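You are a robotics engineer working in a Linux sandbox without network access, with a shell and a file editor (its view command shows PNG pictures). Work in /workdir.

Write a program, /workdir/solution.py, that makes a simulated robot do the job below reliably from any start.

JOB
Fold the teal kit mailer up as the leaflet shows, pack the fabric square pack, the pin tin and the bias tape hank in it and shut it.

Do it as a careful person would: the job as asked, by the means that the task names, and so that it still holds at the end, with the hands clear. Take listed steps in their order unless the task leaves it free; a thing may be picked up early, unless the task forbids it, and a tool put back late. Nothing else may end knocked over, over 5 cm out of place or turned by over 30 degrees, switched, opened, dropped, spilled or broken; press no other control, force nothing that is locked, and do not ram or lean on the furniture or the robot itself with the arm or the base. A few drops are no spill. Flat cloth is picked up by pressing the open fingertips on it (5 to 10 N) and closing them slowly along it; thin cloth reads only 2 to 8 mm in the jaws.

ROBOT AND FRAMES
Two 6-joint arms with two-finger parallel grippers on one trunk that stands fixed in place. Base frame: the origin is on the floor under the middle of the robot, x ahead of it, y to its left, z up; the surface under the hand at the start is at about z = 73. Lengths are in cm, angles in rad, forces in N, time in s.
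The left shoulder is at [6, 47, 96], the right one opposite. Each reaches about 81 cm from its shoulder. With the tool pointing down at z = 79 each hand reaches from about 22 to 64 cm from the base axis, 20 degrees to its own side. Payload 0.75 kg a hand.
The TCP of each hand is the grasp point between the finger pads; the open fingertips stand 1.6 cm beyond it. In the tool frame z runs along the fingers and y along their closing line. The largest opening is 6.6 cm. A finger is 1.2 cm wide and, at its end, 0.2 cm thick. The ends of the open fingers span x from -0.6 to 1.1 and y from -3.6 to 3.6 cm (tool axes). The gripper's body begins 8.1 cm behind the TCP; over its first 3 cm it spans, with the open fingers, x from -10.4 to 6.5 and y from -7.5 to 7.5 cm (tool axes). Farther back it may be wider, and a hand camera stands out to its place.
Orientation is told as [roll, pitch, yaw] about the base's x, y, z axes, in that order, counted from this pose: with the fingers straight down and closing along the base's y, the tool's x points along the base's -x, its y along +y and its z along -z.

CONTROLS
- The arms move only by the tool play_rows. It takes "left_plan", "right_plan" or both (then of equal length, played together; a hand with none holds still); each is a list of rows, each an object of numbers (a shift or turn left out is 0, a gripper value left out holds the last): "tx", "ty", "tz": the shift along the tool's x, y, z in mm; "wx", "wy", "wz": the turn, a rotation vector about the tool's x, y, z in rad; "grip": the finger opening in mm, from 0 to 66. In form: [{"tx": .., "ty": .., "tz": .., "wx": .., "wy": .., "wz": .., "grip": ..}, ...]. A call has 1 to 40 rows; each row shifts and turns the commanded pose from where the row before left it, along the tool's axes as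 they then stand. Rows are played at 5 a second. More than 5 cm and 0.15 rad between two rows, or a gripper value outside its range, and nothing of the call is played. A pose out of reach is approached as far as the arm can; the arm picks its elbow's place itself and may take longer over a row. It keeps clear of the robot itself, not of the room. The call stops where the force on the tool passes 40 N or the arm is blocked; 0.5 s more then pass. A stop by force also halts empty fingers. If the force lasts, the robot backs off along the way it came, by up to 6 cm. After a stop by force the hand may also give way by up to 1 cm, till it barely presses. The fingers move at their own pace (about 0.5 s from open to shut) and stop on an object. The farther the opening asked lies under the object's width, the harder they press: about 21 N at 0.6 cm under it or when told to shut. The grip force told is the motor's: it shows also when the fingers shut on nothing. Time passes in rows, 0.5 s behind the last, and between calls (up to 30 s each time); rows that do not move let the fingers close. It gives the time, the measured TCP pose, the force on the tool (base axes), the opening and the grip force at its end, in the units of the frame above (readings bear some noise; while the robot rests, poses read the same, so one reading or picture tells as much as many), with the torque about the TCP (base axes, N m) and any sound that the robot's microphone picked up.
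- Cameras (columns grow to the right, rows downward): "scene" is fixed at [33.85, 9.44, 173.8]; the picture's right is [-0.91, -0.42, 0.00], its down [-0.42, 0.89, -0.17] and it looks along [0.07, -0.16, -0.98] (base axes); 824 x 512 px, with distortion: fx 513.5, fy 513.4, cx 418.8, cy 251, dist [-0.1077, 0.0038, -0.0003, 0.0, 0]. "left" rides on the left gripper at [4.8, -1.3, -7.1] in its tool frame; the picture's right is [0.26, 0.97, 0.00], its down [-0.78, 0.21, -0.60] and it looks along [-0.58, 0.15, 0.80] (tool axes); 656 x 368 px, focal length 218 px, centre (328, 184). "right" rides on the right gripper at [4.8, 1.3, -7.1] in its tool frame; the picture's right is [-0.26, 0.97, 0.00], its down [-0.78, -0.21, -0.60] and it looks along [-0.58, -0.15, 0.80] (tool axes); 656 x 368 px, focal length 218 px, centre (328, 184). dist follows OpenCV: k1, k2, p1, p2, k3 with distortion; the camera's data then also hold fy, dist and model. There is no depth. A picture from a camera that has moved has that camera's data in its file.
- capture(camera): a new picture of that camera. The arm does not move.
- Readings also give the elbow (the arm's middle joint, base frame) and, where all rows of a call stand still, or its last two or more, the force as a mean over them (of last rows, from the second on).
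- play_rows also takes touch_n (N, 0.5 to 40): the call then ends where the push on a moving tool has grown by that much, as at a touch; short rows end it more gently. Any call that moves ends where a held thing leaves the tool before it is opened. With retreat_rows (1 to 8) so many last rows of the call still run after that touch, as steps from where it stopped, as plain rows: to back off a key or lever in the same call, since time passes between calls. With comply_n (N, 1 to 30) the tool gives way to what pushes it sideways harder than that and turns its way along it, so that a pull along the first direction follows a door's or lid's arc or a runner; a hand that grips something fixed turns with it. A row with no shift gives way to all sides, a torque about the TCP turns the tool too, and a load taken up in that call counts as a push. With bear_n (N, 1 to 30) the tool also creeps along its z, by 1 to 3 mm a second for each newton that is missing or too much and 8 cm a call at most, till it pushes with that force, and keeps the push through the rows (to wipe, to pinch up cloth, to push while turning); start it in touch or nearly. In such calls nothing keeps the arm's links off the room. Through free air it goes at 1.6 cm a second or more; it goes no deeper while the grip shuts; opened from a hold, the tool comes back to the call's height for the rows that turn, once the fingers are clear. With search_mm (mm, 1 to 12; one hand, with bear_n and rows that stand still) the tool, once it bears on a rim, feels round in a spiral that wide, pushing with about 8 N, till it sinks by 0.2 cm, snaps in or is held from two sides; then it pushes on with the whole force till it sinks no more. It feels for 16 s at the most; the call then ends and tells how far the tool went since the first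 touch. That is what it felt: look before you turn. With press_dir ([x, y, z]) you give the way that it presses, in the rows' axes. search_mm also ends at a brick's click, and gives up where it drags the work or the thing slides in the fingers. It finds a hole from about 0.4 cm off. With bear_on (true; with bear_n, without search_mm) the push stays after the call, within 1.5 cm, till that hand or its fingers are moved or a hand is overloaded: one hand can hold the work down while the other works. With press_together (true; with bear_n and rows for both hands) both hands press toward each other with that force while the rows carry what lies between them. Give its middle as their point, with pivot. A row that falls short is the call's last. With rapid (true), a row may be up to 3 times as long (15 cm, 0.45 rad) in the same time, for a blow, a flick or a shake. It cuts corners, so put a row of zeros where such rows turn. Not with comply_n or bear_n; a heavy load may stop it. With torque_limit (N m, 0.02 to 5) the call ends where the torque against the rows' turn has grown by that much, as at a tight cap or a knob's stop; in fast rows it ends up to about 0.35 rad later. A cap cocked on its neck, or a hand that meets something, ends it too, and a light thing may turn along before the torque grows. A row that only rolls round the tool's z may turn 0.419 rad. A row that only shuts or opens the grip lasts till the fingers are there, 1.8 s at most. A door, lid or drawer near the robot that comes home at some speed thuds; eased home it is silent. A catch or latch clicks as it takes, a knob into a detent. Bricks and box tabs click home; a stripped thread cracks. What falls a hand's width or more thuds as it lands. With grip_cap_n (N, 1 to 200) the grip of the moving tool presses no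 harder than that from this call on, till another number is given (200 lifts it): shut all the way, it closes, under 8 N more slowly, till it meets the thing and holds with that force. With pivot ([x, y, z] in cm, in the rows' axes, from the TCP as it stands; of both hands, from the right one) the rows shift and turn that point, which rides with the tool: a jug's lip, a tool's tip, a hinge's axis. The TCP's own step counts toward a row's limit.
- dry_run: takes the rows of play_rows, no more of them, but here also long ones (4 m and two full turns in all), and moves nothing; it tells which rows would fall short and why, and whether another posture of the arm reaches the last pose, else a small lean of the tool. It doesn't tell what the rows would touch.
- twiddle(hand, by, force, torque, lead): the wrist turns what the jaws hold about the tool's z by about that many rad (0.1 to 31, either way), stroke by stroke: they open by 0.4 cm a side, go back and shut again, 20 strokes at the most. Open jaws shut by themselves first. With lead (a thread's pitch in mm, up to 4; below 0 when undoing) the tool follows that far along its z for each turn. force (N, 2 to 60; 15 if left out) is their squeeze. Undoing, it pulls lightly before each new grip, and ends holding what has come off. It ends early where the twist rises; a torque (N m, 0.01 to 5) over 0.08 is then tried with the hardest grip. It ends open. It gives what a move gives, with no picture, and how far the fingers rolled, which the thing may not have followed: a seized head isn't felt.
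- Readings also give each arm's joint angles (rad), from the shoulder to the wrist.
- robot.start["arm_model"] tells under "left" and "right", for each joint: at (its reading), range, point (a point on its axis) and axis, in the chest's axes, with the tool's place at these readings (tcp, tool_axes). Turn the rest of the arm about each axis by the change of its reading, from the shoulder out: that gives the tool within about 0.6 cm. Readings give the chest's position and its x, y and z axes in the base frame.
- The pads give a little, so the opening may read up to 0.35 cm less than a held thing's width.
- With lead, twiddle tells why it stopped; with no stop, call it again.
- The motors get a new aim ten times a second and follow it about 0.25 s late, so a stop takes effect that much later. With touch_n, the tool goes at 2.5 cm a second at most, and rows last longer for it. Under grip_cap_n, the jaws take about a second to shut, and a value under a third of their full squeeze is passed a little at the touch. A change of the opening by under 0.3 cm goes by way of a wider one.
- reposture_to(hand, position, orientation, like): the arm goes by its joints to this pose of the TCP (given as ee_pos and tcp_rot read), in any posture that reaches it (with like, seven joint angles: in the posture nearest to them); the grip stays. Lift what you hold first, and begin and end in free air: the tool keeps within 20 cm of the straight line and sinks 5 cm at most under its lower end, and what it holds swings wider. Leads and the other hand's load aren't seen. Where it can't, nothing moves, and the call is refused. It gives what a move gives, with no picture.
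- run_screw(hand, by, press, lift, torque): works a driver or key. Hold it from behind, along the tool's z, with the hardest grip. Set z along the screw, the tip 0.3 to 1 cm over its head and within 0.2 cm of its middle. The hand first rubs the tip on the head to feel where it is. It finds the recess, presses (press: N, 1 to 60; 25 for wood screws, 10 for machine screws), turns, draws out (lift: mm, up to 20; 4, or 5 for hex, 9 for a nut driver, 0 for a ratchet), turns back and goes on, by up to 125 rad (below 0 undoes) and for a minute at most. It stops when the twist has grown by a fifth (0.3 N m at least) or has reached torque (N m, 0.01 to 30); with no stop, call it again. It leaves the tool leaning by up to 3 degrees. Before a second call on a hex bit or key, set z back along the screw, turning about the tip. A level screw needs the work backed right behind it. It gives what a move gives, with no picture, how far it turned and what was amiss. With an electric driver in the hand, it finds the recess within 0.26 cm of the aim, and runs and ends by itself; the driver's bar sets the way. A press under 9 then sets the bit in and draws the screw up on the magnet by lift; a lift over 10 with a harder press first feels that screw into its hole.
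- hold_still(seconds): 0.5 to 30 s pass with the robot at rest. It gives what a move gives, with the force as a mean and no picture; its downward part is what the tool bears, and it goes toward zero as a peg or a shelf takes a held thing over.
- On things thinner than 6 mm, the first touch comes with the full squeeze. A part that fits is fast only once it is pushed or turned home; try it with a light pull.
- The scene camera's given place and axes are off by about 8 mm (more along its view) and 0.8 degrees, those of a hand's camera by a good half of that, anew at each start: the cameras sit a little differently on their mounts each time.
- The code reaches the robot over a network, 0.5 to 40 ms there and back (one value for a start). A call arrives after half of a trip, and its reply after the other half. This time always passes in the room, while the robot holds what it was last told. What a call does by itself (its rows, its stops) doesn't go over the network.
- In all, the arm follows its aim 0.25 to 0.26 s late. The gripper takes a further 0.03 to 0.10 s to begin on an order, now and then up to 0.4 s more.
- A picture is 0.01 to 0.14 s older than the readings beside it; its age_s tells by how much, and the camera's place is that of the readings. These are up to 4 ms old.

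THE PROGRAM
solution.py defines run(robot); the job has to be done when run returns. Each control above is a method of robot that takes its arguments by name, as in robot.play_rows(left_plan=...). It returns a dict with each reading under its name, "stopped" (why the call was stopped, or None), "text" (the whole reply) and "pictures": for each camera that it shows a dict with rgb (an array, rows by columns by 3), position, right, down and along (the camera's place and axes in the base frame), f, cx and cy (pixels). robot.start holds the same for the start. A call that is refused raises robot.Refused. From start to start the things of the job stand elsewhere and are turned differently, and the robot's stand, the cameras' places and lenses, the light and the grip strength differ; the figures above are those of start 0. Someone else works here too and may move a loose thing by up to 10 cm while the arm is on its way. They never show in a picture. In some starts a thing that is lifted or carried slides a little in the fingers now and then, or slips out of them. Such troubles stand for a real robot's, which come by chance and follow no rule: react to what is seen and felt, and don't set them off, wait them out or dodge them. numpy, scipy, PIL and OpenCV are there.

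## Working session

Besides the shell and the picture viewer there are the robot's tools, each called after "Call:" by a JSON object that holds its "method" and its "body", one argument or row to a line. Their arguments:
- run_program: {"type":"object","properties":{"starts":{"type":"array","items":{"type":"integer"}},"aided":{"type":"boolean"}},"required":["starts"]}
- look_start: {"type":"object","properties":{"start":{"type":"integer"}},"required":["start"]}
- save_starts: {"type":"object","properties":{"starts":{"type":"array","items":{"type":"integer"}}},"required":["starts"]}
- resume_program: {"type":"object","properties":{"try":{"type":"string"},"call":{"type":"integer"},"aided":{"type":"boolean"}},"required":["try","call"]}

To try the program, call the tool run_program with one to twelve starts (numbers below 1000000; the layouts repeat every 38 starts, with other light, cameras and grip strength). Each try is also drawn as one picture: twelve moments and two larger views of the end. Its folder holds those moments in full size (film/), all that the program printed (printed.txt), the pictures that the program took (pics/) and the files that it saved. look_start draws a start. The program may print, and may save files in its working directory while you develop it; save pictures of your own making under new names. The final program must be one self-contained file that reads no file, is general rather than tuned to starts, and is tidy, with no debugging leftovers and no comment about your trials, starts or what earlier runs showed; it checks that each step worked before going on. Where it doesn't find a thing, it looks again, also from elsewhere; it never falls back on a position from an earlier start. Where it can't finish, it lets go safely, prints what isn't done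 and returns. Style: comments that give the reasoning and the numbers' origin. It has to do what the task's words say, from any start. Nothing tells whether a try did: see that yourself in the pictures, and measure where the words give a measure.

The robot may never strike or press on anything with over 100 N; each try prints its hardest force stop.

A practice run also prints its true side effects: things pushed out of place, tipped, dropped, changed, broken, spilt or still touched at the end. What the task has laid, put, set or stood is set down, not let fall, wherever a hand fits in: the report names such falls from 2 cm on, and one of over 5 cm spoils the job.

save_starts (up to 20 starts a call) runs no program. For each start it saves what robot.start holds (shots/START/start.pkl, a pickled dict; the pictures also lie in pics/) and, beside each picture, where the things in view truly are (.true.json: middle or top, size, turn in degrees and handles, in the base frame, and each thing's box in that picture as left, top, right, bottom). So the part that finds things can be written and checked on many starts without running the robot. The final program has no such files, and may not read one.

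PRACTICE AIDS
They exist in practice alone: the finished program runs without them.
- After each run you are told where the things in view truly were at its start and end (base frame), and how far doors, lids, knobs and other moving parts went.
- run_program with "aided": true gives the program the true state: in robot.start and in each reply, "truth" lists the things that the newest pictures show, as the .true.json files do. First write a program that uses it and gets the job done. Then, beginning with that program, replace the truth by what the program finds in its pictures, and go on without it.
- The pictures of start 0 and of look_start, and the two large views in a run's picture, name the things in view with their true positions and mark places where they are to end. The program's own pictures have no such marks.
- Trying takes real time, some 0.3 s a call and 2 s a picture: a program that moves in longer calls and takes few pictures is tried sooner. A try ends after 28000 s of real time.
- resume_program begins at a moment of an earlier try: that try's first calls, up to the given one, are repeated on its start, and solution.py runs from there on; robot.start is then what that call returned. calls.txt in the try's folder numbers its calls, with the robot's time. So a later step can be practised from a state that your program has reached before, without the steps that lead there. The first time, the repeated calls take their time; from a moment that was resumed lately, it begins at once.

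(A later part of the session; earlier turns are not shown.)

Call:
{"method": "run_program", "body": {
  "starts": [191,192,196,198,201,202,207,212,218,223]
}}

```text
start 191: the program ran to its end; ended at 1223 s after 516 calls; force stops 0; side effects: kit tray was pushed out of place; picture: runs/087_start191/film.png
truly, at the start (base frame, cm): teal kit mailer middle [29.2, -19.2, 73.1], turned -95.0 degrees; fabric square pack middle [42.5, 1.3, 74.2], turned 5.0 degrees; teal kit mailer inside top [29.6, -19.2, 73.3], turned -95.0 degrees; pin tin middle [42.8, 9.1, 74.2], turned -4.0 degrees; bias tape hank middle [41.9, 16.6, 74.2], turned 4.0 degrees; teal kit mailer back wall middle [38.0, -19.9, 73.1], turned to -0.0 degrees (shut 90.0, open 0.0); teal kit mailer right back ear middle [36.9, -31.4, 73.1], turned to 0.0 degrees (shut 90.0, open 0.0); teal kit mailer right outer wall middle [28.2, -31.7, 73.1], turned to -0.0 degrees (shut 90.0, open 0.0); teal kit mailer lid middle [46.6, -20.6, 73.1], turned to -0.0 degrees (shut 90.0, open 0.0); teal kit mailer left inner wall middle [30.8, 0.1, 73.1], turned to 0.0 degrees (shut 90.0, open 0.0); teal kit mailer left wall top middle [30.5, -3.3, 73.1], turned to 0.0 degrees (shut 90.0, open 0.0); teal kit mailer right lid wing middle [45.8, -31.1, 73.1], turned to 0.0 degrees (shut 90.0, open 0.0); teal kit mailer left back ear middle [38.8, -8.5, 73.1], turned to 0.0 degrees (shut 90.0, open 0.0); teal kit mailer right wall top middle [27.9, -35.2, 73.1], turned to 0.0 degrees (shut 90.0, open 0.0); teal kit mailer front wall middle [20.5, -18.5, 73.1], turned to 0.0 degrees (shut 90.0, open 0.0); teal kit mailer left outer wall middle [30.2, -6.8, 73.1], turned to -0.0 degrees (shut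 90.0, open 0.0)
truly, at the end (base frame, cm): teal kit mailer middle [31.9, -9.5, 73.1], turned -136.0 degrees; fabric square pack middle [35.5, -6.9, 74.1], turned 48.0 degrees; teal kit mailer inside top [32.2, -9.8, 73.3], turned -136.0 degrees; pin tin middle [46.3, 13.6, 74.2], turned 9.0 degrees; bias tape hank middle [43.9, 20.9, 74.2], turned 17.0 degrees; mailer flap middle [31.9, -54.2, 75.5], turned to -0.0 degrees (shut 0.0, open 135.0); teal kit mailer right lid wing middle [28.1, -20.8, 85.0], turned to 4.7 degrees (shut 90.0, open 0.0); teal kit mailer tuck flap middle [35.9, -13.7, 93.2], turned to 0.2 degrees (shut 90.0, open 0.0); teal kit mailer right wall top middle [25.4, -15.7, 79.5], turned to 80.0 degrees (shut 90.0, open 0.0); teal kit mailer right back ear middle [27.6, -18.0, 76.2], turned to 89.5 degrees (shut 90.0, open 0.0); teal kit mailer lid middle [35.9, -13.6, 84.9], turned to -0.5 degrees (shut 90.0, open 0.0); padded mailer middle [47.9, -57.3, 73.7], turned 79.0 degrees; teal kit mailer right outer wall middle [25.1, -16.0, 76.3], turned to 89.6 degrees (shut 90.0, open 0.0); teal kit mailer right inner wall middle [25.6, -15.5, 76.5], turned to 99.3 degrees (shut 90.0, open 0.0); teal kit mailer back wall middle [35.8, -13.6, 76.3], turned to 89.7 degrees (shut 90.0, open 0.0); notions tray middle [46.0, 13.7, 73.6], turned 13.0 degrees
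truly, parts that move: teal kit mailer back wall turns from 90 (shut) to 0 (open) degrees: -0 at the start, -0.2 to 89.8 on the way, 89.7 at the end; teal kit mailer right back ear turns from 90 (shut) to 0 (open) degrees: 0 at the start, -6.7 to 137.9 on the way, 89.5 at the end; teal kit mailer right outer wall turns from 90 (shut) to 0 (open) degrees: -0 at the start, -0.2 to 90.4 on the way, 89.6 at the end; teal kit mailer lid turns from 90 (shut) to 0 (open) degrees: -0 at the start, -8.8 to 9.2 on the way, -0.5 at the end; teal kit mailer left inner wall turns from 90 (shut) to 0 (open) degrees: 0 at the start, -6 to 110.9 on the way, 99 at the end; teal kit mailer left wall top turns from 90 (shut) to 0 (open) degrees: 0 at the start, -5 to 99.1 on the way, 80.3 at the end; teal kit mailer right lid wing turns from 90 (shut) to 0 (open) degrees: 0 at the start, -11.5 to 41.2 on the way, 4.7 at the end; teal kit mailer left back ear turns from 90 (shut) to 0 (open) degrees: 0 at the start, -6.7 to 137.7 on the way, 89.5 at the end
Setback: a pose is out of reach
Setback: a pose is out of reach
Setback: a pose is out of reach
Setback: a pose is out of reach
Setback: a pose is out of reach
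Setback: a pose is out of reach
Setback: a pose is out of reach
Setback: a pose is out of reach
Setback: a pose is out of reach
Setback: a pose is out of reach
Not done: pack the pin tin; pack the bias tape hank; shut the lid

start 192: the program ran to its end; ended at 1347 s after 517 calls; force stops 0; side effects: none; picture: runs/087_start192/film.png
truly, at the start (base frame, cm): teal kit mailer middle [31.8, -23.8, 73.1], turned -106.0 degrees; fabric square pack middle [40.5, 5.2, 74.2], turned 0.0 degrees; teal kit mailer inside top [32.2, -23.9, 73.3], turned -106.0 degrees; pin tin middle [41.4, 13.0, 74.2], turned -9.0 degrees; bias tape hank middle [41.2, 20.5, 74.2], turned -1.0 degrees; notions tray middle [41.0, 12.7, 73.6], turned -4.0 degrees; teal kit mailer back wall middle [40.3, -26.2, 73.1], turned to -0.0 degrees (shut 90.0, open 0.0); teal kit mailer front wall middle [23.4, -21.4, 73.1], turned to 0.0 degrees (shut 90.0, open 0.0); teal kit mailer left outer wall middle [35.2, -11.8, 73.1], turned to -0.0 degrees (shut 90.0, open 0.0); teal kit mailer left inner wall middle [37.0, -5.1, 73.1], turned to 0.0 degrees (shut 90.0, open 0.0); teal kit mailer left back ear middle [43.3, -15.0, 73.1], turned to 0.0 degrees (shut 90.0, open 0.0); teal kit mailer right outer wall middle [28.5, -35.8, 73.1], turned to -0.0 degrees (shut 90.0, open 0.0); teal kit mailer right back ear middle [37.1, -37.2, 73.1], turned to 0.0 degrees (shut 90.0, open 0.0); teal kit mailer lid middle [48.6, -28.5, 73.1], turned to -0.0 degrees (shut 90.0, open 0.0); teal kit mailer left wall top middle [36.1, -8.4, 73.1], turned to 0.0 degrees (shut 90.0, open 0.0); teal kit mailer left front ear middle [26.6, -10.4, 73.1], turned to -0.0 degrees (shut 90.0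, open 0.0)
truly, at the end (base frame, cm): mailer flap middle [29.9, -63.1, 75.5], turned to -0.0 degrees (shut 0.0, open 135.0); teal kit mailer right wall top middle [36.9, -18.9, 79.5], turned to 80.8 degrees (shut 90.0, open 0.0); teal kit mailer right outer wall middle [36.9, -19.2, 76.3], turned to 89.6 degrees (shut 90.0, open 0.0); teal kit mailer right inner wall middle [36.9, -18.5, 76.5], turned to 98.4 degrees (shut 90.0, open 0.0); teal kit mailer right lid wing middle [37.1, -18.1, 76.9], turned to 89.0 degrees (shut 90.0, open 0.0); padded mailer middle [46.2, -63.8, 73.7], turned 88.0 degrees; teal kit mailer lid middle [37.6, -9.9, 79.2], turned to 91.2 degrees (shut 90.0, open 0.0); notions tray middle [41.0, 14.3, 73.6], turned -8.0 degrees; teal kit mailer front wall middle [31.9, -9.5, 76.3], turned to 89.1 degrees (shut 90.0, open 0.0); teal kit mailer tuck flap middle [32.2, -9.5, 76.2], turned to 88.4 degrees (shut 90.0, open 0.0); teal kit mailer back wall middle [43.1, -10.3, 76.3], turned to 91.2 degrees (shut 90.0, open 0.0)
truly, parts that move: teal kit mailer back wall turns from 90 (shut) to 0 (open) degrees: -0 at the start, -0.1 to 91.2 on the way, 91.2 at the end; teal kit mailer front wall turns from 90 (shut) to 0 (open) degrees: 0 at the start, 0 to 146.6 on the way, 89.1 at the end; teal kit mailer left outer wall turns from 90 (shut) to 0 (open) degrees: -0 at the start, -1.5 to 90.5 on the way, 89.6 at the end; teal kit mailer left inner wall turns from 90 (shut) to 0 (open) degrees: 0 at the start, -6.4 to 110.3 on the way, 85 at the end; teal kit mailer left back ear turns from 90 (shut) to 0 (open) degrees: 0 at the start, -6.8 to 134.7 on the way, 89.5 at the end; teal kit mailer right outer wall turns from 90 (shut) to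 0 (open) degrees: -0 at the start, -0.1 to 90.5 on the way, 89.6 at the end; teal kit mailer right back ear turns from 90 (shut) to 0 (open) degrees: 0 at the start, -1.1 to 139.8 on the way, 89.5 at the end; teal kit mailer lid turns from 90 (shut) to 0 (open) degrees: -0 at the start, -10.7 to 91.2 on the way, 91.2 at the end
The mailer is folded, packed and shut.

start 196: the program ran to its end; ended at 1335 s after 512 calls; force stops 0; side effects: none; picture: runs/087_start196/film.png
truly, at the start (base frame, cm): teal kit mailer middle [26.8, -5.5, 73.1], turned -94.0 degrees; fabric square pack middle [43.9, 31.4, 74.2], turned 176.0 degrees; teal kit mailer inside top [27.2, -5.6, 73.3], turned -94.0 degrees; pin tin middle [42.3, 23.7, 74.2], turned 167.0 degrees; bias tape hank middle [41.9, 16.2, 74.2], turned 175.0 degrees; teal kit mailer back wall middle [35.6, -6.2, 73.1], turned to -0.0 degrees (shut 90.0, open 0.0); teal kit mailer lid middle [44.2, -6.9, 73.1], turned to -0.0 degrees (shut 90.0, open 0.0); teal kit mailer left back ear middle [36.3, 5.3, 73.1], turned to 0.0 degrees (shut 90.0, open 0.0); teal kit mailer right back ear middle [34.5, -17.7, 73.1], turned to 0.0 degrees (shut 90.0, open 0.0); teal kit mailer left lid wing middle [45.0, 3.6, 73.1], turned to 0.0 degrees (shut 90.0, open 0.0); teal kit mailer left outer wall middle [27.7, 6.9, 73.1], turned to -0.0 degrees (shut 90.0, open 0.0); teal kit mailer right lid wing middle [43.4, -17.4, 73.1], turned to 0.0 degrees (shut 90.0, open 0.0); teal kit mailer right outer wall middle [25.8, -18.0, 73.1], turned to -0.0 degrees (shut 90.0, open 0.0); teal kit mailer left wall top middle [28.0, 10.4, 73.1], turned to 0.0 degrees (shut 90.0, open 0.0); teal kit mailer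 front wall middle [18.0, -4.9, 73.1], turned to 0.0 degrees (shut 90.0, open 0.0); notions tray middle [42.7, 24.0, 73.6], turned 172.0 degrees
truly, at the end (base frame, cm): mailer flap middle [32.6, -50.1, 75.5], turned to -0.0 degrees (shut 0.0, open 135.0); padded mailer middle [48.0, -44.8, 73.7], turned 109.0 degrees; teal kit mailer right wall top middle [36.7, -16.2, 79.5], turned to 80.1 degrees (shut 90.0, open 0.0); notions tray middle [42.8, 23.0, 73.6], turned 171.0 degrees; teal kit mailer right outer wall middle [36.7, -16.6, 76.3], turned to 89.6 degrees (shut 90.0, open 0.0); teal kit mailer right inner wall middle [36.7, -15.8, 76.5], turned to 99.1 degrees (shut 90.0, open 0.0); teal kit mailer lid middle [36.6, -7.2, 79.2], turned to 91.2 degrees (shut 90.0, open 0.0); teal kit mailer front wall middle [30.9, -7.3, 76.3], turned to 89.1 degrees (shut 90.0, open 0.0); teal kit mailer tuck flap middle [31.2, -7.3, 76.2], turned to 88.4 degrees (shut 90.0, open 0.0); teal kit mailer back wall middle [42.1, -7.1, 76.3], turned to 91.2 degrees (shut 90.0, open 0.0)
truly, parts that move: teal kit mailer back wall turns from 90 (shut) to 0 (open) degrees: -0 at the start, -0.1 to 91.2 on the way, 91.2 at the end; teal kit mailer lid turns from 90 (shut) to 0 (open) degrees: -0 at the start, -10.2 to 91.2 on the way, 91.2 at the end; teal kit mailer left back ear turns from 90 (shut) to 0 (open) degrees: 0 at the start, -6.6 to 137.1 on the way, 89.5 at the end; teal kit mailer right back ear turns from 90 (shut) to 0 (open) degrees: 0 at the start, -1.8 to 132.9 on the way, 89.5 at the end; teal kit mailer left lid wing turns from 90 (shut) to 0 (open) degrees: 0 at the start, -0.6 to 95.8 on the way, 88.1 at the end; teal kit mailer left outer wall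 turns from 90 (shut) to 0 (open) degrees: -0 at the start, -3.5 to 90.4 on the way, 89.6 at the end; teal kit mailer right lid wing turns from 90 (shut) to 0 (open) degrees: 0 at the start, -11.2 to 94.3 on the way, 89 at the end; teal kit mailer right outer wall turns from 90 (shut) to 0 (open) degrees: -0 at the start, -0.1 to 91 on the way, 89.6 at the end
The mailer is folded, packed and shut.

start 198: the program ran to its end; ended at 1505 s after 584 calls; force stops 1, the hardest at 42 N; side effects: none; picture: runs/087_start198/film.png
truly, at the start (base frame, cm): teal kit mailer middle [32.2, -17.1, 73.1], turned -80.0 degrees; fabric square pack middle [42.0, 12.2, 74.2], turned -92.0 degrees; teal kit mailer inside top [32.6, -17.1, 73.3], turned -80.0 degrees; pin tin middle [49.7, 11.0, 74.2], turned -101.0 degrees; bias tape hank middle [57.3, 10.8, 74.2], turned -93.0 degrees; teal kit mailer back wall middle [40.9, -15.6, 73.1], turned to -0.0 degrees (shut 90.0, open 0.0); teal kit mailer right outer wall middle [34.3, -29.4, 73.1], turned to -0.0 degrees (shut 90.0, open 0.0); teal kit mailer right back ear middle [42.7, -27.0, 73.1], turned to 0.0 degrees (shut 90.0, open 0.0); teal kit mailer front wall middle [23.6, -18.6, 73.1], turned to 0.0 degrees (shut 90.0, open 0.0); teal kit mailer right wall top middle [34.9, -32.9, 73.1], turned to 0.0 degrees (shut 90.0, open 0.0); teal kit mailer right front ear middle [25.6, -29.9, 73.1], turned to -0.0 degrees (shut 90.0, open 0.0); teal kit mailer lid middle [49.4, -14.2, 73.1], turned to -0.0 degrees (shut 90.0, open 0.0); teal kit mailer right lid wing middle [51.2, -24.6, 73.1], turned to 0.0 degrees (shut 90.0, open 0.0); teal kit mailer right inner wall middle [35.5, -36.3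, 73.1], turned to 0.0 degrees (shut 90.0, open 0.0); teal kit mailer left back ear middle [38.8, -4.3, 73.1], turned to 0.0 degrees (shut 90.0, open 0.0); teal kit mailer left inner wall middle [28.9, 2.0, 73.1], turned to 0.0 degrees (shut 90.0, open 0.0)
truly, at the end (base frame, cm): teal kit mailer middle [36.0, -5.5, 73.2], turned -96.0 degrees; bias tape hank middle [36.0, -6.6, 74.1], turned -14.0 degrees; mailer flap middle [44.1, -58.9, 75.5], turned to -0.0 degrees (shut 0.0, open 135.0); teal kit mailer right wall top middle [35.0, -14.5, 79.5], turned to 80.4 degrees (shut 90.0, open 0.0); teal kit mailer right outer wall middle [35.0, -14.8, 76.3], turned to 89.6 degrees (shut 90.0, open 0.0); teal kit mailer right lid wing middle [35.0, -13.7, 77.7], turned to 88.9 degrees (shut 90.0, open 0.0); teal kit mailer right inner wall middle [35.0, -14.1, 76.5], turned to 98.9 degrees (shut 90.0, open 0.0); teal kit mailer lid middle [36.2, -5.5, 80.0], turned to 84.0 degrees (shut 90.0, open 0.0); padded mailer middle [60.4, -57.6, 73.7], turned 94.0 degrees; teal kit mailer tuck flap middle [30.7, -4.9, 77.8], turned to 94.8 degrees (shut 90.0, open 0.0); teal kit mailer left wall top middle [37.0, 3.5, 79.4], turned to 95.0 degrees (shut 90.0, open 0.0); teal kit mailer front wall middle [30.3, -4.9, 76.3], turned to 89.4 degrees (shut 90.0, open 0.0); notions tray middle [49.4, 11.4, 73.6], turned -96.0 degrees; teal kit mailer left outer wall middle [37.0, 3.8, 76.3], turned to 89.6 degrees (shut 90.0, open 0.0)
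truly, parts that move: teal kit mailer back wall turns from 90 (shut) to 0 (open) degrees: -0 at the start, -0.1 to 91.2 on the way, 90 at the end; teal kit mailer right outer wall turns from 90 (shut) to 0 (open) degrees: -0 at the start, -0.1 to 90.5 on the way, 89.6 at the end; teal kit mailer right back ear turns from 90 (shut) to 0 (open) degrees: 0 at the start, -7 to 136.1 on the way, 89.5 at the end; teal kit mailer front wall turns from 90 (shut) to 0 (open) degrees: 0 at the start, 0 to 148.4 on the way, 89.4 at the end; teal kit mailer right wall top turns from 90 (shut) to 0 (open) degrees: 0 at the start, -3.5 to 97.9 on the way, 80.4 at the end; teal kit mailer right front ear turns from 90 (shut) to 0 (open) degrees: -0 at the start, -27.8 to 139.2 on the way, 89.5 at the end; teal kit mailer lid turns from 90 (shut) to 0 (open) degrees: -0 at the start, -7.5 to 84.2 on the way, 84 at the end; teal kit mailer right lid wing turns from 90 (shut) to 0 (open) degrees: 0 at the start, -11.1 to 96.4 on the way, 88.9 at the end
Setback: the right hand has no hold of the wing
Setback: stopped in row 3 (right hand): the force on the tool passed its limit at 42 N (the readings are from after the stop); the commanded pose is now the measured one
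Not done: shut the lid

start 201: the program ran to its end; ended at 1340 s after 511 calls; force stops 1, the hardest at 40 N; side effects: none; picture: runs/087_start201/film.png
truly, at the start (base frame, cm): teal kit mailer middle [28.8, -15.6, 73.1], turned -77.0 degrees; fabric square pack middle [41.0, 11.6, 74.2], turned -82.0 degrees; teal kit mailer inside top [29.2, -15.5, 73.3], turned -77.0 degrees; pin tin middle [48.8, 11.7, 74.2], turned -91.0 degrees; bias tape hank middle [56.3, 12.9, 74.2], turned -83.0 degrees; teal kit mailer right back ear middle [39.9, -24.8, 73.1], turned to 0.0 degrees (shut 90.0, open 0.0); teal kit mailer back wall middle [37.4, -13.5, 73.1], turned to -0.0 degrees (shut 90.0, open 0.0); teal kit mailer right outer wall middle [31.7, -27.7, 73.1], turned to -0.0 degrees (shut 90.0, open 0.0); teal kit mailer right wall top middle [32.5, -31.1, 73.1], turned to 0.0 degrees (shut 90.0, open 0.0); teal kit mailer right lid wing middle [48.2, -21.8, 73.1], turned to 0.0 degrees (shut 90.0, open 0.0); teal kit mailer lid middle [45.8, -11.6, 73.1], turned to -0.0 degrees (shut 90.0, open 0.0); teal kit mailer right inner wall middle [33.3, -34.5, 73.1], turned to 0.0 degrees (shut 90.0, open 0.0); teal kit mailer right front ear middle [23.0, -28.7, 73.1], turned to -0.0 degrees (shut 90.0, open 0.0); teal kit mailer front wall middle [20.3, -17.6, 73.1], turned to 0.0 degrees (shut 90.0, open 0.0); teal kit mailer left back ear middle [34.6, -2.4, 73.1], turned to 0.0 degrees (shut 90.0, open 0.0); teal kit mailer left outer wall middle [25.9, -3.4, 73.1], turned to -0.0 degrees (shut 90.0, open 0.0)
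truly, at the end (base frame, cm): mailer flap middle [41.0, -56.2, 75.5], turned to -0.0 degrees (shut 0.0, open 135.0); teal kit mailer right wall top middle [36.9, -16.4, 79.5], turned to 81.0 degrees (shut 90.0, open 0.0); teal kit mailer right outer wall middle [36.9, -16.8, 76.3], turned to 89.6 degrees (shut 90.0, open 0.0); teal kit mailer right inner wall middle [36.9, -16.1, 76.5], turned to 98.3 degrees (shut 90.0, open 0.0); teal kit mailer right lid wing middle [37.1, -15.7, 76.9], turned to 89.0 degrees (shut 90.0, open 0.0); padded mailer middle [56.1, -50.0, 73.7], turned 112.0 degrees; teal kit mailer lid middle [37.6, -7.4, 79.2], turned to 91.2 degrees (shut 90.0, open 0.0); teal kit mailer front wall middle [31.9, -7.0, 76.3], turned to 89.1 degrees (shut 90.0, open 0.0); teal kit mailer tuck flap middle [32.2, -7.0, 76.2], turned to 88.4 degrees (shut 90.0, open 0.0); teal kit mailer back wall middle [43.2, -7.9, 76.3], turned to 91.2 degrees (shut 90.0, open 0.0)
truly, parts that move: teal kit mailer right back ear turns from 90 (shut) to 0 (open) degrees: 0 at the start, -1.2 to 135.6 on the way, 89.5 at the end; teal kit mailer back wall turns from 90 (shut) to 0 (open) degrees: -0 at the start, -0.1 to 91.2 on the way, 91.2 at the end; teal kit mailer right outer wall turns from 90 (shut) to 0 (open) degrees: -0 at the start, -0.1 to 90.5 on the way, 89.6 at the end; teal kit mailer right wall top turns from 90 (shut) to 0 (open) degrees: 0 at the start, -3.7 to 97.9 on the way, 81 at the end; teal kit mailer right lid wing turns from 90 (shut) to 0 (open) degrees: 0 at the start, -12.2 to 96 on the way, 89 at the end; teal kit mailer lid turns from 90 (shut) to 0 (open) degrees: -0 at the start, -9.8 to 91.2 on the way, 91.2 at the end; teal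 kit mailer right inner wall turns from 90 (shut) to 0 (open) degrees: 0 at the start, -6.4 to 110.4 on the way, 98.3 at the end; teal kit mailer right front ear turns from 90 (shut) to 0 (open) degrees: -0 at the start, -27.8 to 142.7 on the way, 89.5 at the end
Setback: stopped in row 4 (left hand): the force on the tool passed its limit at 40 N (the readings are from after the stop); the commanded pose is now the measured one
The mailer is folded, packed and shut.

start 202: the program ran to its end; ended at 1244 s after 491 calls; force stops 0; side effects: none; picture: runs/087_start202/film.png
truly, at the start (base frame, cm): teal kit mailer middle [38.2, -12.3, 73.1], turned -102.0 degrees; fabric square pack middle [55.6, 26.0, 74.2], turned 121.0 degrees; teal kit mailer inside top [38.6, -12.4, 73.3], turned -102.0 degrees; pin tin middle [48.5, 22.8, 74.2], turned 112.0 degrees; bias tape hank middle [42.2, 18.7, 74.2], turned 120.0 degrees; teal kit mailer front wall middle [29.6, -10.5, 73.1], turned to 0.0 degrees (shut 90.0, open 0.0); teal kit mailer left front ear middle [32.1, 0.7, 73.1], turned to -0.0 degrees (shut 90.0, open 0.0); notions tray middle [49.0, 22.6, 73.6], turned 117.0 degrees; teal kit mailer left outer wall middle [40.8, -0.1, 73.1], turned to -0.0 degrees (shut 90.0, open 0.0); teal kit mailer left inner wall middle [42.3, 6.6, 73.1], turned to 0.0 degrees (shut 90.0, open 0.0); teal kit mailer right front ear middle [27.3, -21.7, 73.1], turned to -0.0 degrees (shut 90.0, open 0.0); teal kit mailer left wall top middle [41.6, 3.3, 73.1], turned to 0.0 degrees (shut 90.0, open 0.0); teal kit mailer right outer wall middle [35.5, -24.6, 73.1], turned to -0.0 degrees (shut 90.0, open 0.0); teal kit mailer back wall middle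 [46.8, -14.2, 73.1], turned to -0.0 degrees (shut 90.0, open 0.0); teal kit mailer left back ear middle [49.1, -2.9, 73.1], turned to 0.0 degrees (shut 90.0, open 0.0); teal kit mailer right wall top middle [34.8, -28.0, 73.1], turned to 0.0 degrees (shut 90.0, open 0.0)
truly, at the end (base frame, cm): teal kit mailer middle [35.8, -4.7, 73.1], turned -90.0 degrees; teal kit mailer right wall top middle [35.7, -13.8, 79.5], turned to 81.0 degrees (shut 90.0, open 0.0); teal kit mailer right outer wall middle [35.7, -14.1, 76.3], turned to 89.6 degrees (shut 90.0, open 0.0); notions tray middle [49.0, 22.6, 73.6], turned 117.0 degrees; teal kit mailer right inner wall middle [35.7, -13.4, 76.5], turned to 98.2 degrees (shut 90.0, open 0.0); teal kit mailer right lid wing middle [35.8, -13.0, 76.9], turned to 89.0 degrees (shut 90.0, open 0.0); teal kit mailer left wall top middle [35.8, 4.3, 79.4], turned to 94.9 degrees (shut 90.0, open 0.0); teal kit mailer lid middle [35.8, -4.7, 79.2], turned to 91.2 degrees (shut 90.0, open 0.0); teal kit mailer left outer wall middle [35.8, 4.6, 76.3], turned to 89.6 degrees (shut 90.0, open 0.0); teal kit mailer front wall middle [30.1, -4.7, 76.3], turned to 88.9 degrees (shut 90.0, open 0.0); teal kit mailer tuck flap middle [30.4, -4.7, 76.2], turned to 88.4 degrees (shut 90.0, open 0.0); teal kit mailer left inner wall middle [35.8, 4.0, 76.3], turned to 85.5 degrees (shut 90.0, open 0.0)
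truly, parts that move: teal kit mailer front wall turns from 90 (shut) to 0 (open) degrees: 0 at the start, 0 to 149 on the way, 88.9 at the end; teal kit mailer left front ear turns from 90 (shut) to 0 (open) degrees: -0 at the start, -30.5 to 143.1 on the way, 89.5 at the end; teal kit mailer left outer wall turns from 90 (shut) to 0 (open) degrees: -0 at the start, -2.3 to 90.4 on the way, 89.6 at the end; teal kit mailer left inner wall turns from 90 (shut) to 0 (open) degrees: 0 at the start, -4.9 to 111.3 on the way, 85.5 at the end; teal kit mailer right front ear turns from 90 (shut) to 0 (open) degrees: -0 at the start, -30.5 to 147.1 on the way, 89.5 at the end; teal kit mailer left wall top turns from 90 (shut) to 0 (open) degrees: 0 at the start, -3.5 to 98 on the way, 94.9 at the end; teal kit mailer right outer wall turns from 90 (shut) to 0 (open) degrees: -0 at the start, -0.2 to 90.4 on the way, 89.6 at the end; teal kit mailer back wall turns from 90 (shut) to 0 (open) degrees: -0 at the start, -0.1 to 92.4 on the way, 91.2 at the end
The mailer is folded, packed and shut.

start 207: the program ran to its end; ended at 1278 s after 490 calls; force stops 0; side effects: none; picture: runs/087_start207/film.png
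truly, at the start (base frame, cm): teal kit mailer middle [33.5, -10.6, 73.1], turned -106.0 degrees; fabric square pack middle [56.4, 19.6, 74.2], turned 42.0 degrees; teal kit mailer inside top [33.9, -10.7, 73.3], turned -106.0 degrees; pin tin middle [51.9, 26.0, 74.2], turned 33.0 degrees; bias tape hank middle [46.7, 31.5, 74.2], turned 41.0 degrees; teal kit mailer back wall middle [42.0, -13.1, 73.1], turned to -0.0 degrees (shut 90.0, open 0.0); teal kit mailer front wall middle [25.1, -8.1, 73.1], turned to 0.0 degrees (shut 90.0, open 0.0); teal kit mailer left outer wall middle [37.0, 1.4, 73.1], turned to -0.0 degrees (shut 90.0, open 0.0); teal kit mailer left back ear middle [45.1, -2.0, 73.1], turned to 0.0 degrees (shut 90.0, open 0.0); teal kit mailer left front ear middle [28.4, 2.9, 73.1], turned to -0.0 degrees (shut 90.0, open 0.0); teal kit mailer left wall top middle [38.0, 4.7, 73.1], turned to 0.0 degrees (shut 90.0, open 0.0); teal kit mailer right outer wall middle [30.0, -22.6, 73.1], turned to -0.0 degrees (shut 90.0, open 0.0); teal kit mailer right back ear middle [38.6, -24.1, 73.1], turned to 0.0 degrees (shut 90.0, open 0.0); teal kit mailer right front ear middle [22.0, -19.2, 73.1], turned to -0.0 degrees (shut 90.0, open 0.0); teal kit mailer left inner wall middle [39.0, 8.0, 73.1], turned to 0.0 degrees (shut 90.0, open 0.0); teal kit mailer lid middle [50.2, -15.5, 73.1], turned to -0.0 degrees (shut 90.0, open 0.0)
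truly, at the end (base frame, cm): teal kit mailer middle [40.1, -1.7, 73.2], turned -86.0 degrees; notions tray middle [51.4, 25.6, 73.6], turned 38.0 degrees; mailer flap middle [56.4, -29.2, 75.5], turned to -0.0 degrees (shut 0.0, open 135.0); teal kit mailer right wall top middle [40.7, -10.7, 79.5], turned to 81.0 degrees (shut 90.0, open 0.0); teal kit mailer right outer wall middle [40.7, -11.1, 76.3], turned to 89.6 degrees (shut 90.0, open 0.0); teal kit mailer right inner wall middle [40.7, -10.4, 76.5], turned to 98.3 degrees (shut 90.0, open 0.0); padded mailer middle [62.1, -44.4, 73.7], turned 21.0 degrees; teal kit mailer left wall top middle [39.4, 7.2, 79.4], turned to 95.0 degrees (shut 90.0, open 0.0); teal kit mailer left front ear middle [36.2, 7.0, 76.2], turned to 89.5 degrees (shut 90.0, open 0.0); teal kit mailer left outer wall middle [39.4, 7.6, 76.3], turned to 89.6 degrees (shut 90.0, open 0.0); teal kit mailer left inner wall middle [39.4, 6.9, 76.3], turned to 85.0 degrees (shut 90.0, open 0.0); teal kit mailer left lid wing middle [39.5, 6.5, 76.9], turned to 88.3 degrees (shut 90.0, open 0.0)
truly, parts that move: teal kit mailer back wall turns from 90 (shut) to 0 (open) degrees: -0 at the start, -0.1 to 91.2 on the way, 91.2 at the end; teal kit mailer front wall turns from 90 (shut) to 0 (open) degrees: 0 at the start, 0 to 148.4 on the way, 89.1 at the end; teal kit mailer left outer wall turns from 90 (shut) to 0 (open) degrees: -0 at the start, -1.8 to 90.5 on the way, 89.6 at the end; teal kit mailer left back ear turns from 90 (shut) to 0 (open) degrees: 0 at the start, -9 to 136.1 on the way, 89.5 at the end; teal kit mailer left front ear turns from 90 (shut) to 0 (open) degrees: -0 at the start, -27.8 to 140.5 on the way, 89.5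 at the end; teal kit mailer left wall top turns from 90 (shut) to 0 (open) degrees: 0 at the start, -3.5 to 98.2 on the way, 95 at the end; teal kit mailer right outer wall turns from 90 (shut) to 0 (open) degrees: -0 at the start, -0.1 to 90.5 on the way, 89.6 at the end; teal kit mailer right back ear turns from 90 (shut) to 0 (open) degrees: 0 at the start, -1.2 to 132.5 on the way, 89.5 at the end
The mailer is folded, packed and shut.

start 212: the program ran to its end; ended at 1268 s after 481 calls; force stops 0; side effects: none; picture: runs/087_start212/film.png
truly, at the start (base frame, cm): teal kit mailer middle [31.7, -7.5, 73.1], turned -110.0 degrees; fabric square pack middle [59.8, 18.3, 74.2], turned 80.0 degrees; teal kit mailer inside top [32.0, -7.6, 73.3], turned -110.0 degrees; pin tin middle [52.3, 20.6, 74.2], turned 71.0 degrees; bias tape hank middle [44.9, 21.7, 74.2], turned 79.0 degrees; teal kit mailer back wall middle [39.9, -10.5, 73.1], turned to -0.0 degrees (shut 90.0, open 0.0); teal kit mailer left outer wall middle [36.0, 4.3, 73.1], turned to -0.0 degrees (shut 90.0, open 0.0); teal kit mailer left back ear middle [43.8, 0.3, 73.1], turned to 0.0 degrees (shut 90.0, open 0.0); teal kit mailer front wall middle [23.4, -4.4, 73.1], turned to 0.0 degrees (shut 90.0, open 0.0); teal kit mailer left wall top middle [37.2, 7.5, 73.1], turned to 0.0 degrees (shut 90.0, open 0.0); teal kit mailer left front ear middle [27.5, 6.3, 73.1], turned to -0.0 degrees (shut 90.0, open 0.0); teal kit mailer right outer wall middle [27.3, -19.2, 73.1], turned to -0.0 degrees (shut 90.0, open 0.0); teal kit mailer lid middle [48.0, -13.5, 73.1], turned to -0.0 degrees (shut 90.0, open 0.0); teal kit mailer right back ear middle [35.8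, -21.2, 73.1], turned to 0.0 degrees (shut 90.0, open 0.0); teal kit mailer left inner wall middle [38.4, 10.8, 73.1], turned to 0.0 degrees (shut 90.0, open 0.0); teal kit mailer left lid wing middle [51.7, -3.6, 73.1], turned to 0.0 degrees (shut 90.0, open 0.0)
truly, at the end (base frame, cm): teal kit mailer middle [34.8, -2.8, 73.2], turned -99.0 degrees; mailer flap middle [47.5, -48.2, 75.5], turned to -0.0 degrees (shut 0.0, open 135.0); teal kit mailer right wall top middle [33.3, -11.7, 79.5], turned to 81.5 degrees (shut 90.0, open 0.0); teal kit mailer right outer wall middle [33.3, -12.0, 76.3], turned to 89.6 degrees (shut 90.0, open 0.0); teal kit mailer right inner wall middle [33.4, -11.3, 76.5], turned to 97.8 degrees (shut 90.0, open 0.0); notions tray middle [52.5, 20.1, 73.6], turned 76.0 degrees; teal kit mailer left wall top middle [36.2, 6.1, 79.4], turned to 95.0 degrees (shut 90.0, open 0.0); teal kit mailer left front ear middle [33.0, 6.6, 76.2], turned to 89.5 degrees (shut 90.0, open 0.0); teal kit mailer left outer wall middle [36.2, 6.5, 76.3], turned to 89.6 degrees (shut 90.0, open 0.0); padded mailer middle [63.5, -45.3, 73.7], turned 100.0 degrees; teal kit mailer left inner wall middle [36.1, 5.8, 76.3], turned to 85.3 degrees (shut 90.0, open 0.0); teal kit mailer left lid wing middle [36.1, 5.4, 76.9], turned to 88.1 degrees (shut 90.0, open 0.0); teal kit mailer lid middle [34.8, -2.8, 79.2], turned to 91.2 degrees (shut 90.0, open 0.0)
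truly, parts that move: teal kit mailer back wall turns from 90 (shut) to 0 (open) degrees: -0 at the start, -0.1 to 91.2 on the way, 91.2 at the end; teal kit mailer left outer wall turns from 90 (shut) to 0 (open) degrees: -0 at the start, -3 to 90.5 on the way, 89.6 at the end; teal kit mailer left back ear turns from 90 (shut) to 0 (open) degrees: 0 at the start, -6.7 to 133 on the way, 89.5 at the end; teal kit mailer front wall turns from 90 (shut) to 0 (open) degrees: 0 at the start, 0 to 145.6 on the way, 88.8 at the end; teal kit mailer left wall top turns from 90 (shut) to 0 (open) degrees: 0 at the start, -3.5 to 98.1 on the way, 95 at the end; teal kit mailer left front ear turns from 90 (shut) to 0 (open) degrees: -0 at the start, -21 to 144.8 on the way, 89.5 at the end; teal kit mailer right outer wall turns from 90 (shut) to 0 (open) degrees: -0 at the start, -0.2 to 90.5 on the way, 89.6 at the end; teal kit mailer lid turns from 90 (shut) to 0 (open) degrees: -0 at the start, -9.4 to 91.2 on the way, 91.2 at the end
The mailer is folded, packed and shut.

start 218: the program ran to its end; ended at 1289 s after 510 calls; force stops 0; side effects: none; picture: runs/087_start218/film.png
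truly, at the start (base frame, cm): teal kit mailer middle [29.2, -15.3, 73.1], turned -62.0 degrees; fabric square pack middle [40.9, 26.9, 74.2], turned -126.0 degrees; teal kit mailer inside top [29.5, -15.1, 73.3], turned -62.0 degrees; pin tin middle [46.6, 21.6, 74.2], turned -135.0 degrees; bias tape hank middle [52.8, 17.3, 74.2], turned -127.0 degrees; teal kit mailer back wall middle [37.0, -11.2, 73.1], turned to -0.0 degrees (shut 90.0, open 0.0); teal kit mailer right back ear middle [42.2, -21.4, 73.1], turned to 0.0 degrees (shut 90.0, open 0.0); teal kit mailer front wall middle [21.4, -19.4, 73.1], turned to 0.0 degrees (shut 90.0, open 0.0); teal kit mailer right outer wall middle [35.1, -26.3, 73.1], turned to -0.0 degrees (shut 90.0, open 0.0); teal kit mailer left back ear middle [31.4, -1.1, 73.1], turned to 0.0 degrees (shut 90.0, open 0.0); teal kit mailer left outer wall middle [23.3, -4.3, 73.1], turned to -0.0 degrees (shut 90.0, open 0.0); teal kit mailer lid middle [44.6, -7.1, 73.1], turned to -0.0 degrees (shut 90.0, open 0.0); notions tray middle [46.6, 22.1, 73.6], turned -130.0 degrees; teal kit mailer right wall top middle [36.7, -29.4, 73.1], turned to 0.0 degrees (shut 90.0, open 0.0); teal kit mailer right front ear middle [27.0, -29.5, 73.1], turned to -0.0 degrees (shut 90.0, open 0.0); teal kit mailer left wall top middle [21.7, -1.2, 73.1], turned to 0.0 degrees (shut 90.0, open 0.0)
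truly, at the end (base frame, cm): teal kit mailer middle [38.1, -2.0, 73.2], turned -96.0 degrees; padded mailer middle [47.5, -49.7, 73.7], turned -70.0 degrees; teal kit mailer right wall top middle [37.1, -11.0, 79.5], turned to 80.3 degrees (shut 90.0, open 0.0); notions tray middle [48.3, 21.3, 73.6], turned -128.0 degrees; teal kit mailer right outer wall middle [37.0, -11.3, 76.3], turned to 89.6 degrees (shut 90.0, open 0.0); teal kit mailer right inner wall middle [37.1, -10.6, 76.5], turned to 98.9 degrees (shut 90.0, open 0.0); teal kit mailer right lid wing middle [37.2, -10.2, 76.9], turned to 89.0 degrees (shut 90.0, open 0.0); mailer flap middle [62.8, -44.1, 75.5], turned to -0.0 degrees (shut 0.0, open 135.0); teal kit mailer left wall top middle [39.1, 6.9, 79.4], turned to 94.9 degrees (shut 90.0, open 0.0); teal kit mailer left outer wall middle [39.1, 7.3, 76.3], turned to 89.6 degrees (shut 90.0, open 0.0); teal kit mailer left inner wall middle [39.0, 6.6, 76.3], turned to 85.2 degrees (shut 90.0, open 0.0)
truly, parts that move: teal kit mailer back wall turns from 90 (shut) to 0 (open) degrees: -0 at the start, -0.1 to 91.2 on the way, 91.2 at the end; teal kit mailer right back ear turns from 90 (shut) to 0 (open) degrees: 0 at the start, -1 to 135.8 on the way, 89.5 at the end; teal kit mailer front wall turns from 90 (shut) to 0 (open) degrees: 0 at the start, 0 to 146.8 on the way, 89.1 at the end; teal kit mailer right outer wall turns from 90 (shut) to 0 (open) degrees: -0 at the start, -0.1 to 90.5 on the way, 89.6 at the end; teal kit mailer left back ear turns from 90 (shut) to 0 (open) degrees: 0 at the start, -7.2 to 135.3 on the way, 89.5 at the end; teal kit mailer left outer wall turns from 90 (shut) to 0 (open) degrees: -0 at the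 start, -1.6 to 90.5 on the way, 89.6 at the end; teal kit mailer lid turns from 90 (shut) to 0 (open) degrees: -0 at the start, -10.6 to 91.2 on the way, 91.2 at the end; teal kit mailer right wall top turns from 90 (shut) to 0 (open) degrees: 0 at the start, -3.3 to 97.6 on the way, 80.3 at the end
The mailer is folded, packed and shut.

start 223: the program ran to its end; ended at 1285 s after 485 calls; force stops 0; side effects: none; picture: runs/087_start223/film.png
truly, at the start (base frame, cm): teal kit mailer middle [32.3, -17.3, 73.1], turned -91.0 degrees; fabric square pack middle [42.0, 12.0, 74.2], turned -93.0 degrees; teal kit mailer inside top [32.7, -17.3, 73.3], turned -91.0 degrees; pin tin middle [49.7, 10.6, 74.2], turned -102.0 degrees; bias tape hank middle [57.2, 10.4, 74.2], turned -94.0 degrees; teal kit mailer left inner wall middle [32.6, 2.1, 73.1], turned to 0.0 degrees (shut 90.0, open 0.0); teal kit mailer left wall top middle [32.6, -1.4, 73.1], turned to 0.0 degrees (shut 90.0, open 0.0); teal kit mailer left outer wall middle [32.5, -4.8, 73.1], turned to -0.0 degrees (shut 90.0, open 0.0); notions tray middle [49.4, 11.0, 73.6], turned -97.0 degrees; teal kit mailer back wall middle [41.2, -17.5, 73.1], turned to -0.0 degrees (shut 90.0, open 0.0); teal kit mailer front wall middle [23.6, -17.2, 73.1], turned to 0.0 degrees (shut 90.0, open 0.0); teal kit mailer left back ear middle [41.2, -6.0, 73.1], turned to 0.0 degrees (shut 90.0, open 0.0); teal kit mailer left front ear middle [23.9, -5.7, 73.1], turned to -0.0 degrees (shut 90.0, open 0.0); teal kit mailer right outer wall middle [32.1, -29.8, 73.1], turned to -0.0 degrees (shut 90.0, open 0.0); teal kit mailer right back ear middle [40.8, -29.0, 73.1], turned to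 0.0 degrees (shut 90.0, open 0.0); teal kit mailer right front ear middle [23.5, -28.7, 73.1], turned to -0.0 degrees (shut 90.0, open 0.0)
truly, at the end (base frame, cm): teal kit mailer middle [38.1, -6.6, 73.2], turned -94.0 degrees; teal kit mailer right wall top middle [37.4, -15.6, 79.5], turned to 80.1 degrees (shut 90.0, open 0.0); teal kit mailer right outer wall middle [37.4, -15.9, 76.3], turned to 89.6 degrees (shut 90.0, open 0.0); teal kit mailer right inner wall middle [37.5, -15.2, 76.5], turned to 99.2 degrees (shut 90.0, open 0.0); mailer flap middle [58.2, -40.1, 75.5], turned to -0.0 degrees (shut 0.0, open 135.0); teal kit mailer lid middle [38.2, -6.6, 79.2], turned to 91.2 degrees (shut 90.0, open 0.0); padded mailer middle [60.7, -56.2, 73.7], turned 9.0 degrees; teal kit mailer front wall middle [32.4, -6.1, 76.3], turned to 89.1 degrees (shut 90.0, open 0.0); teal kit mailer tuck flap middle [32.8, -6.1, 76.2], turned to 88.4 degrees (shut 90.0, open 0.0); teal kit mailer back wall middle [43.7, -7.0, 76.3], turned to 91.2 degrees (shut 90.0, open 0.0); notions tray middle [49.4, 11.1, 73.6], turned -97.0 degrees
truly, parts that move: teal kit mailer left inner wall turns from 90 (shut) to 0 (open) degrees: 0 at the start, -3.5 to 110.6 on the way, 85.1 at the end; teal kit mailer left wall top turns from 90 (shut) to 0 (open) degrees: 0 at the start, -3.6 to 98.9 on the way, 95 at the end; teal kit mailer left outer wall turns from 90 (shut) to 0 (open) degrees: -0 at the start, -1.6 to 90.5 on the way, 89.6 at the end; teal kit mailer back wall turns from 90 (shut) to 0 (open) degrees: -0 at the start, -0.1 to 91.5 on the way, 91.2 at the end; teal kit mailer front wall turns from 90 (shut) to 0 (open) degrees: 0 at the start, 0 to 146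 on the way, 89.1 at the end; teal kit mailer left back ear turns from 90 (shut) to 0 (open) degrees: 0 at the start, -6.7 to 136.1 on the way, 89.5 at the end; teal kit mailer left front ear turns from 90 (shut) to 0 (open) degrees: -0 at the start, -22.2 to 141.8 on the way, 89.5 at the end; teal kit mailer right outer wall turns from 90 (shut) to 0 (open) degrees: -0 at the start, -0.1 to 90.4 on the way, 89.6 at the end
The mailer is folded, packed and shut.
```

```bash
cd /workdir; ls; ls runs | tail -15; wc solution.py; awk 'length>125{print FILENAME": "FNR": "$0}' solution.py
```

```text
an
build.py
dev
exp
pics
runs
shots
solution.py
src
src_080
src_081
src_082
src_083
src_084
src_085
src_087
src_old
start0
tmp
085_start180
085_start182
085_start185
085_start189
086_start163
087_start191
087_start192
087_start196
087_start198
087_start201
087_start202
087_start207
087_start212
087_start218
087_start223
  2061  14649 110496 solution.py
solution.py: 977:         corners = [start, start + rise * unit(Z - start_axes[:, 2]), *via, way.point + rise * unit(Z - way.axes[:, 2]), way.point]
solution.py: 1466:             ((90, 15, 60), 1.5, 62, 2), ((90, 25, 72), 1.5, 62, 5), ((90, 55, 45), 1.5, 62, 10), ((90, 88, 12), 1.5, 62, 14))]
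solution.py: 1647:         options.append((lack + .2 * hindered + .02 * abs(lean - 16) + .05 * abs(across) + .7 * (side == 'left'), side, way, lean))
solution.py: 1692:     miss, place = item.spot(rig.tracker, rig.view(side), (tcp + axes @ TIP + (item.level - GRASP) * basis[:, 2], basis), (7, 5), .08)
solution.py: 1793:     return Way(spot(rig, 'lid', (17.8, -1, -gap), {'lid': lid})[0], attitude(90, -lean, -8), WIDE, finger(-1, WIDE), -press * Z)
solution.py: 1818:                  astride(rig, 47, 53, 4.3, .7), astride(rig, 50, 112, 3.8, .3), astride(rig, 71, 104, 3, 0), on_top(rig, 90, -6))
```

```bash
cd /workdir; cat runs/087_start191/printed.txt | tail -40; echo ------; cat runs/087_start198/printed.txt | tail -30; ls runs/087_start198 runs/087_start198/film
```

```text
Setback: a pose is out of reach
Setback: a pose is out of reach
Setback: a pose is out of reach
Setback: a pose is out of reach
Setback: a pose is out of reach
Setback: a pose is out of reach
Setback: a pose is out of reach
Setback: a pose is out of reach
Setback: a pose is out of reach
Setback: a pose is out of reach
Not done: pack the pin tin; pack the bias tape hank; shut the lid
------
Setback: the right hand has no hold of the wing
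Setback: stopped in row 3 (right hand): the force on the tool passed its limit at 42 N (the readings are from after the stop); the commanded pose is now the measured one
Not done: shut the lid
runs/087_start198:
calls.txt
film
film.png
pics
printed.txt
solution.py

runs/087_start198/film:
00_0s.png
01_111s.png
02_238s.png
03_481s.png
04_606s.png
05_826s.png
06_1007s.png
07_1116s.png
08_1223s.png
09_1340s.png
10_1410s.png
11_1505s.png
```

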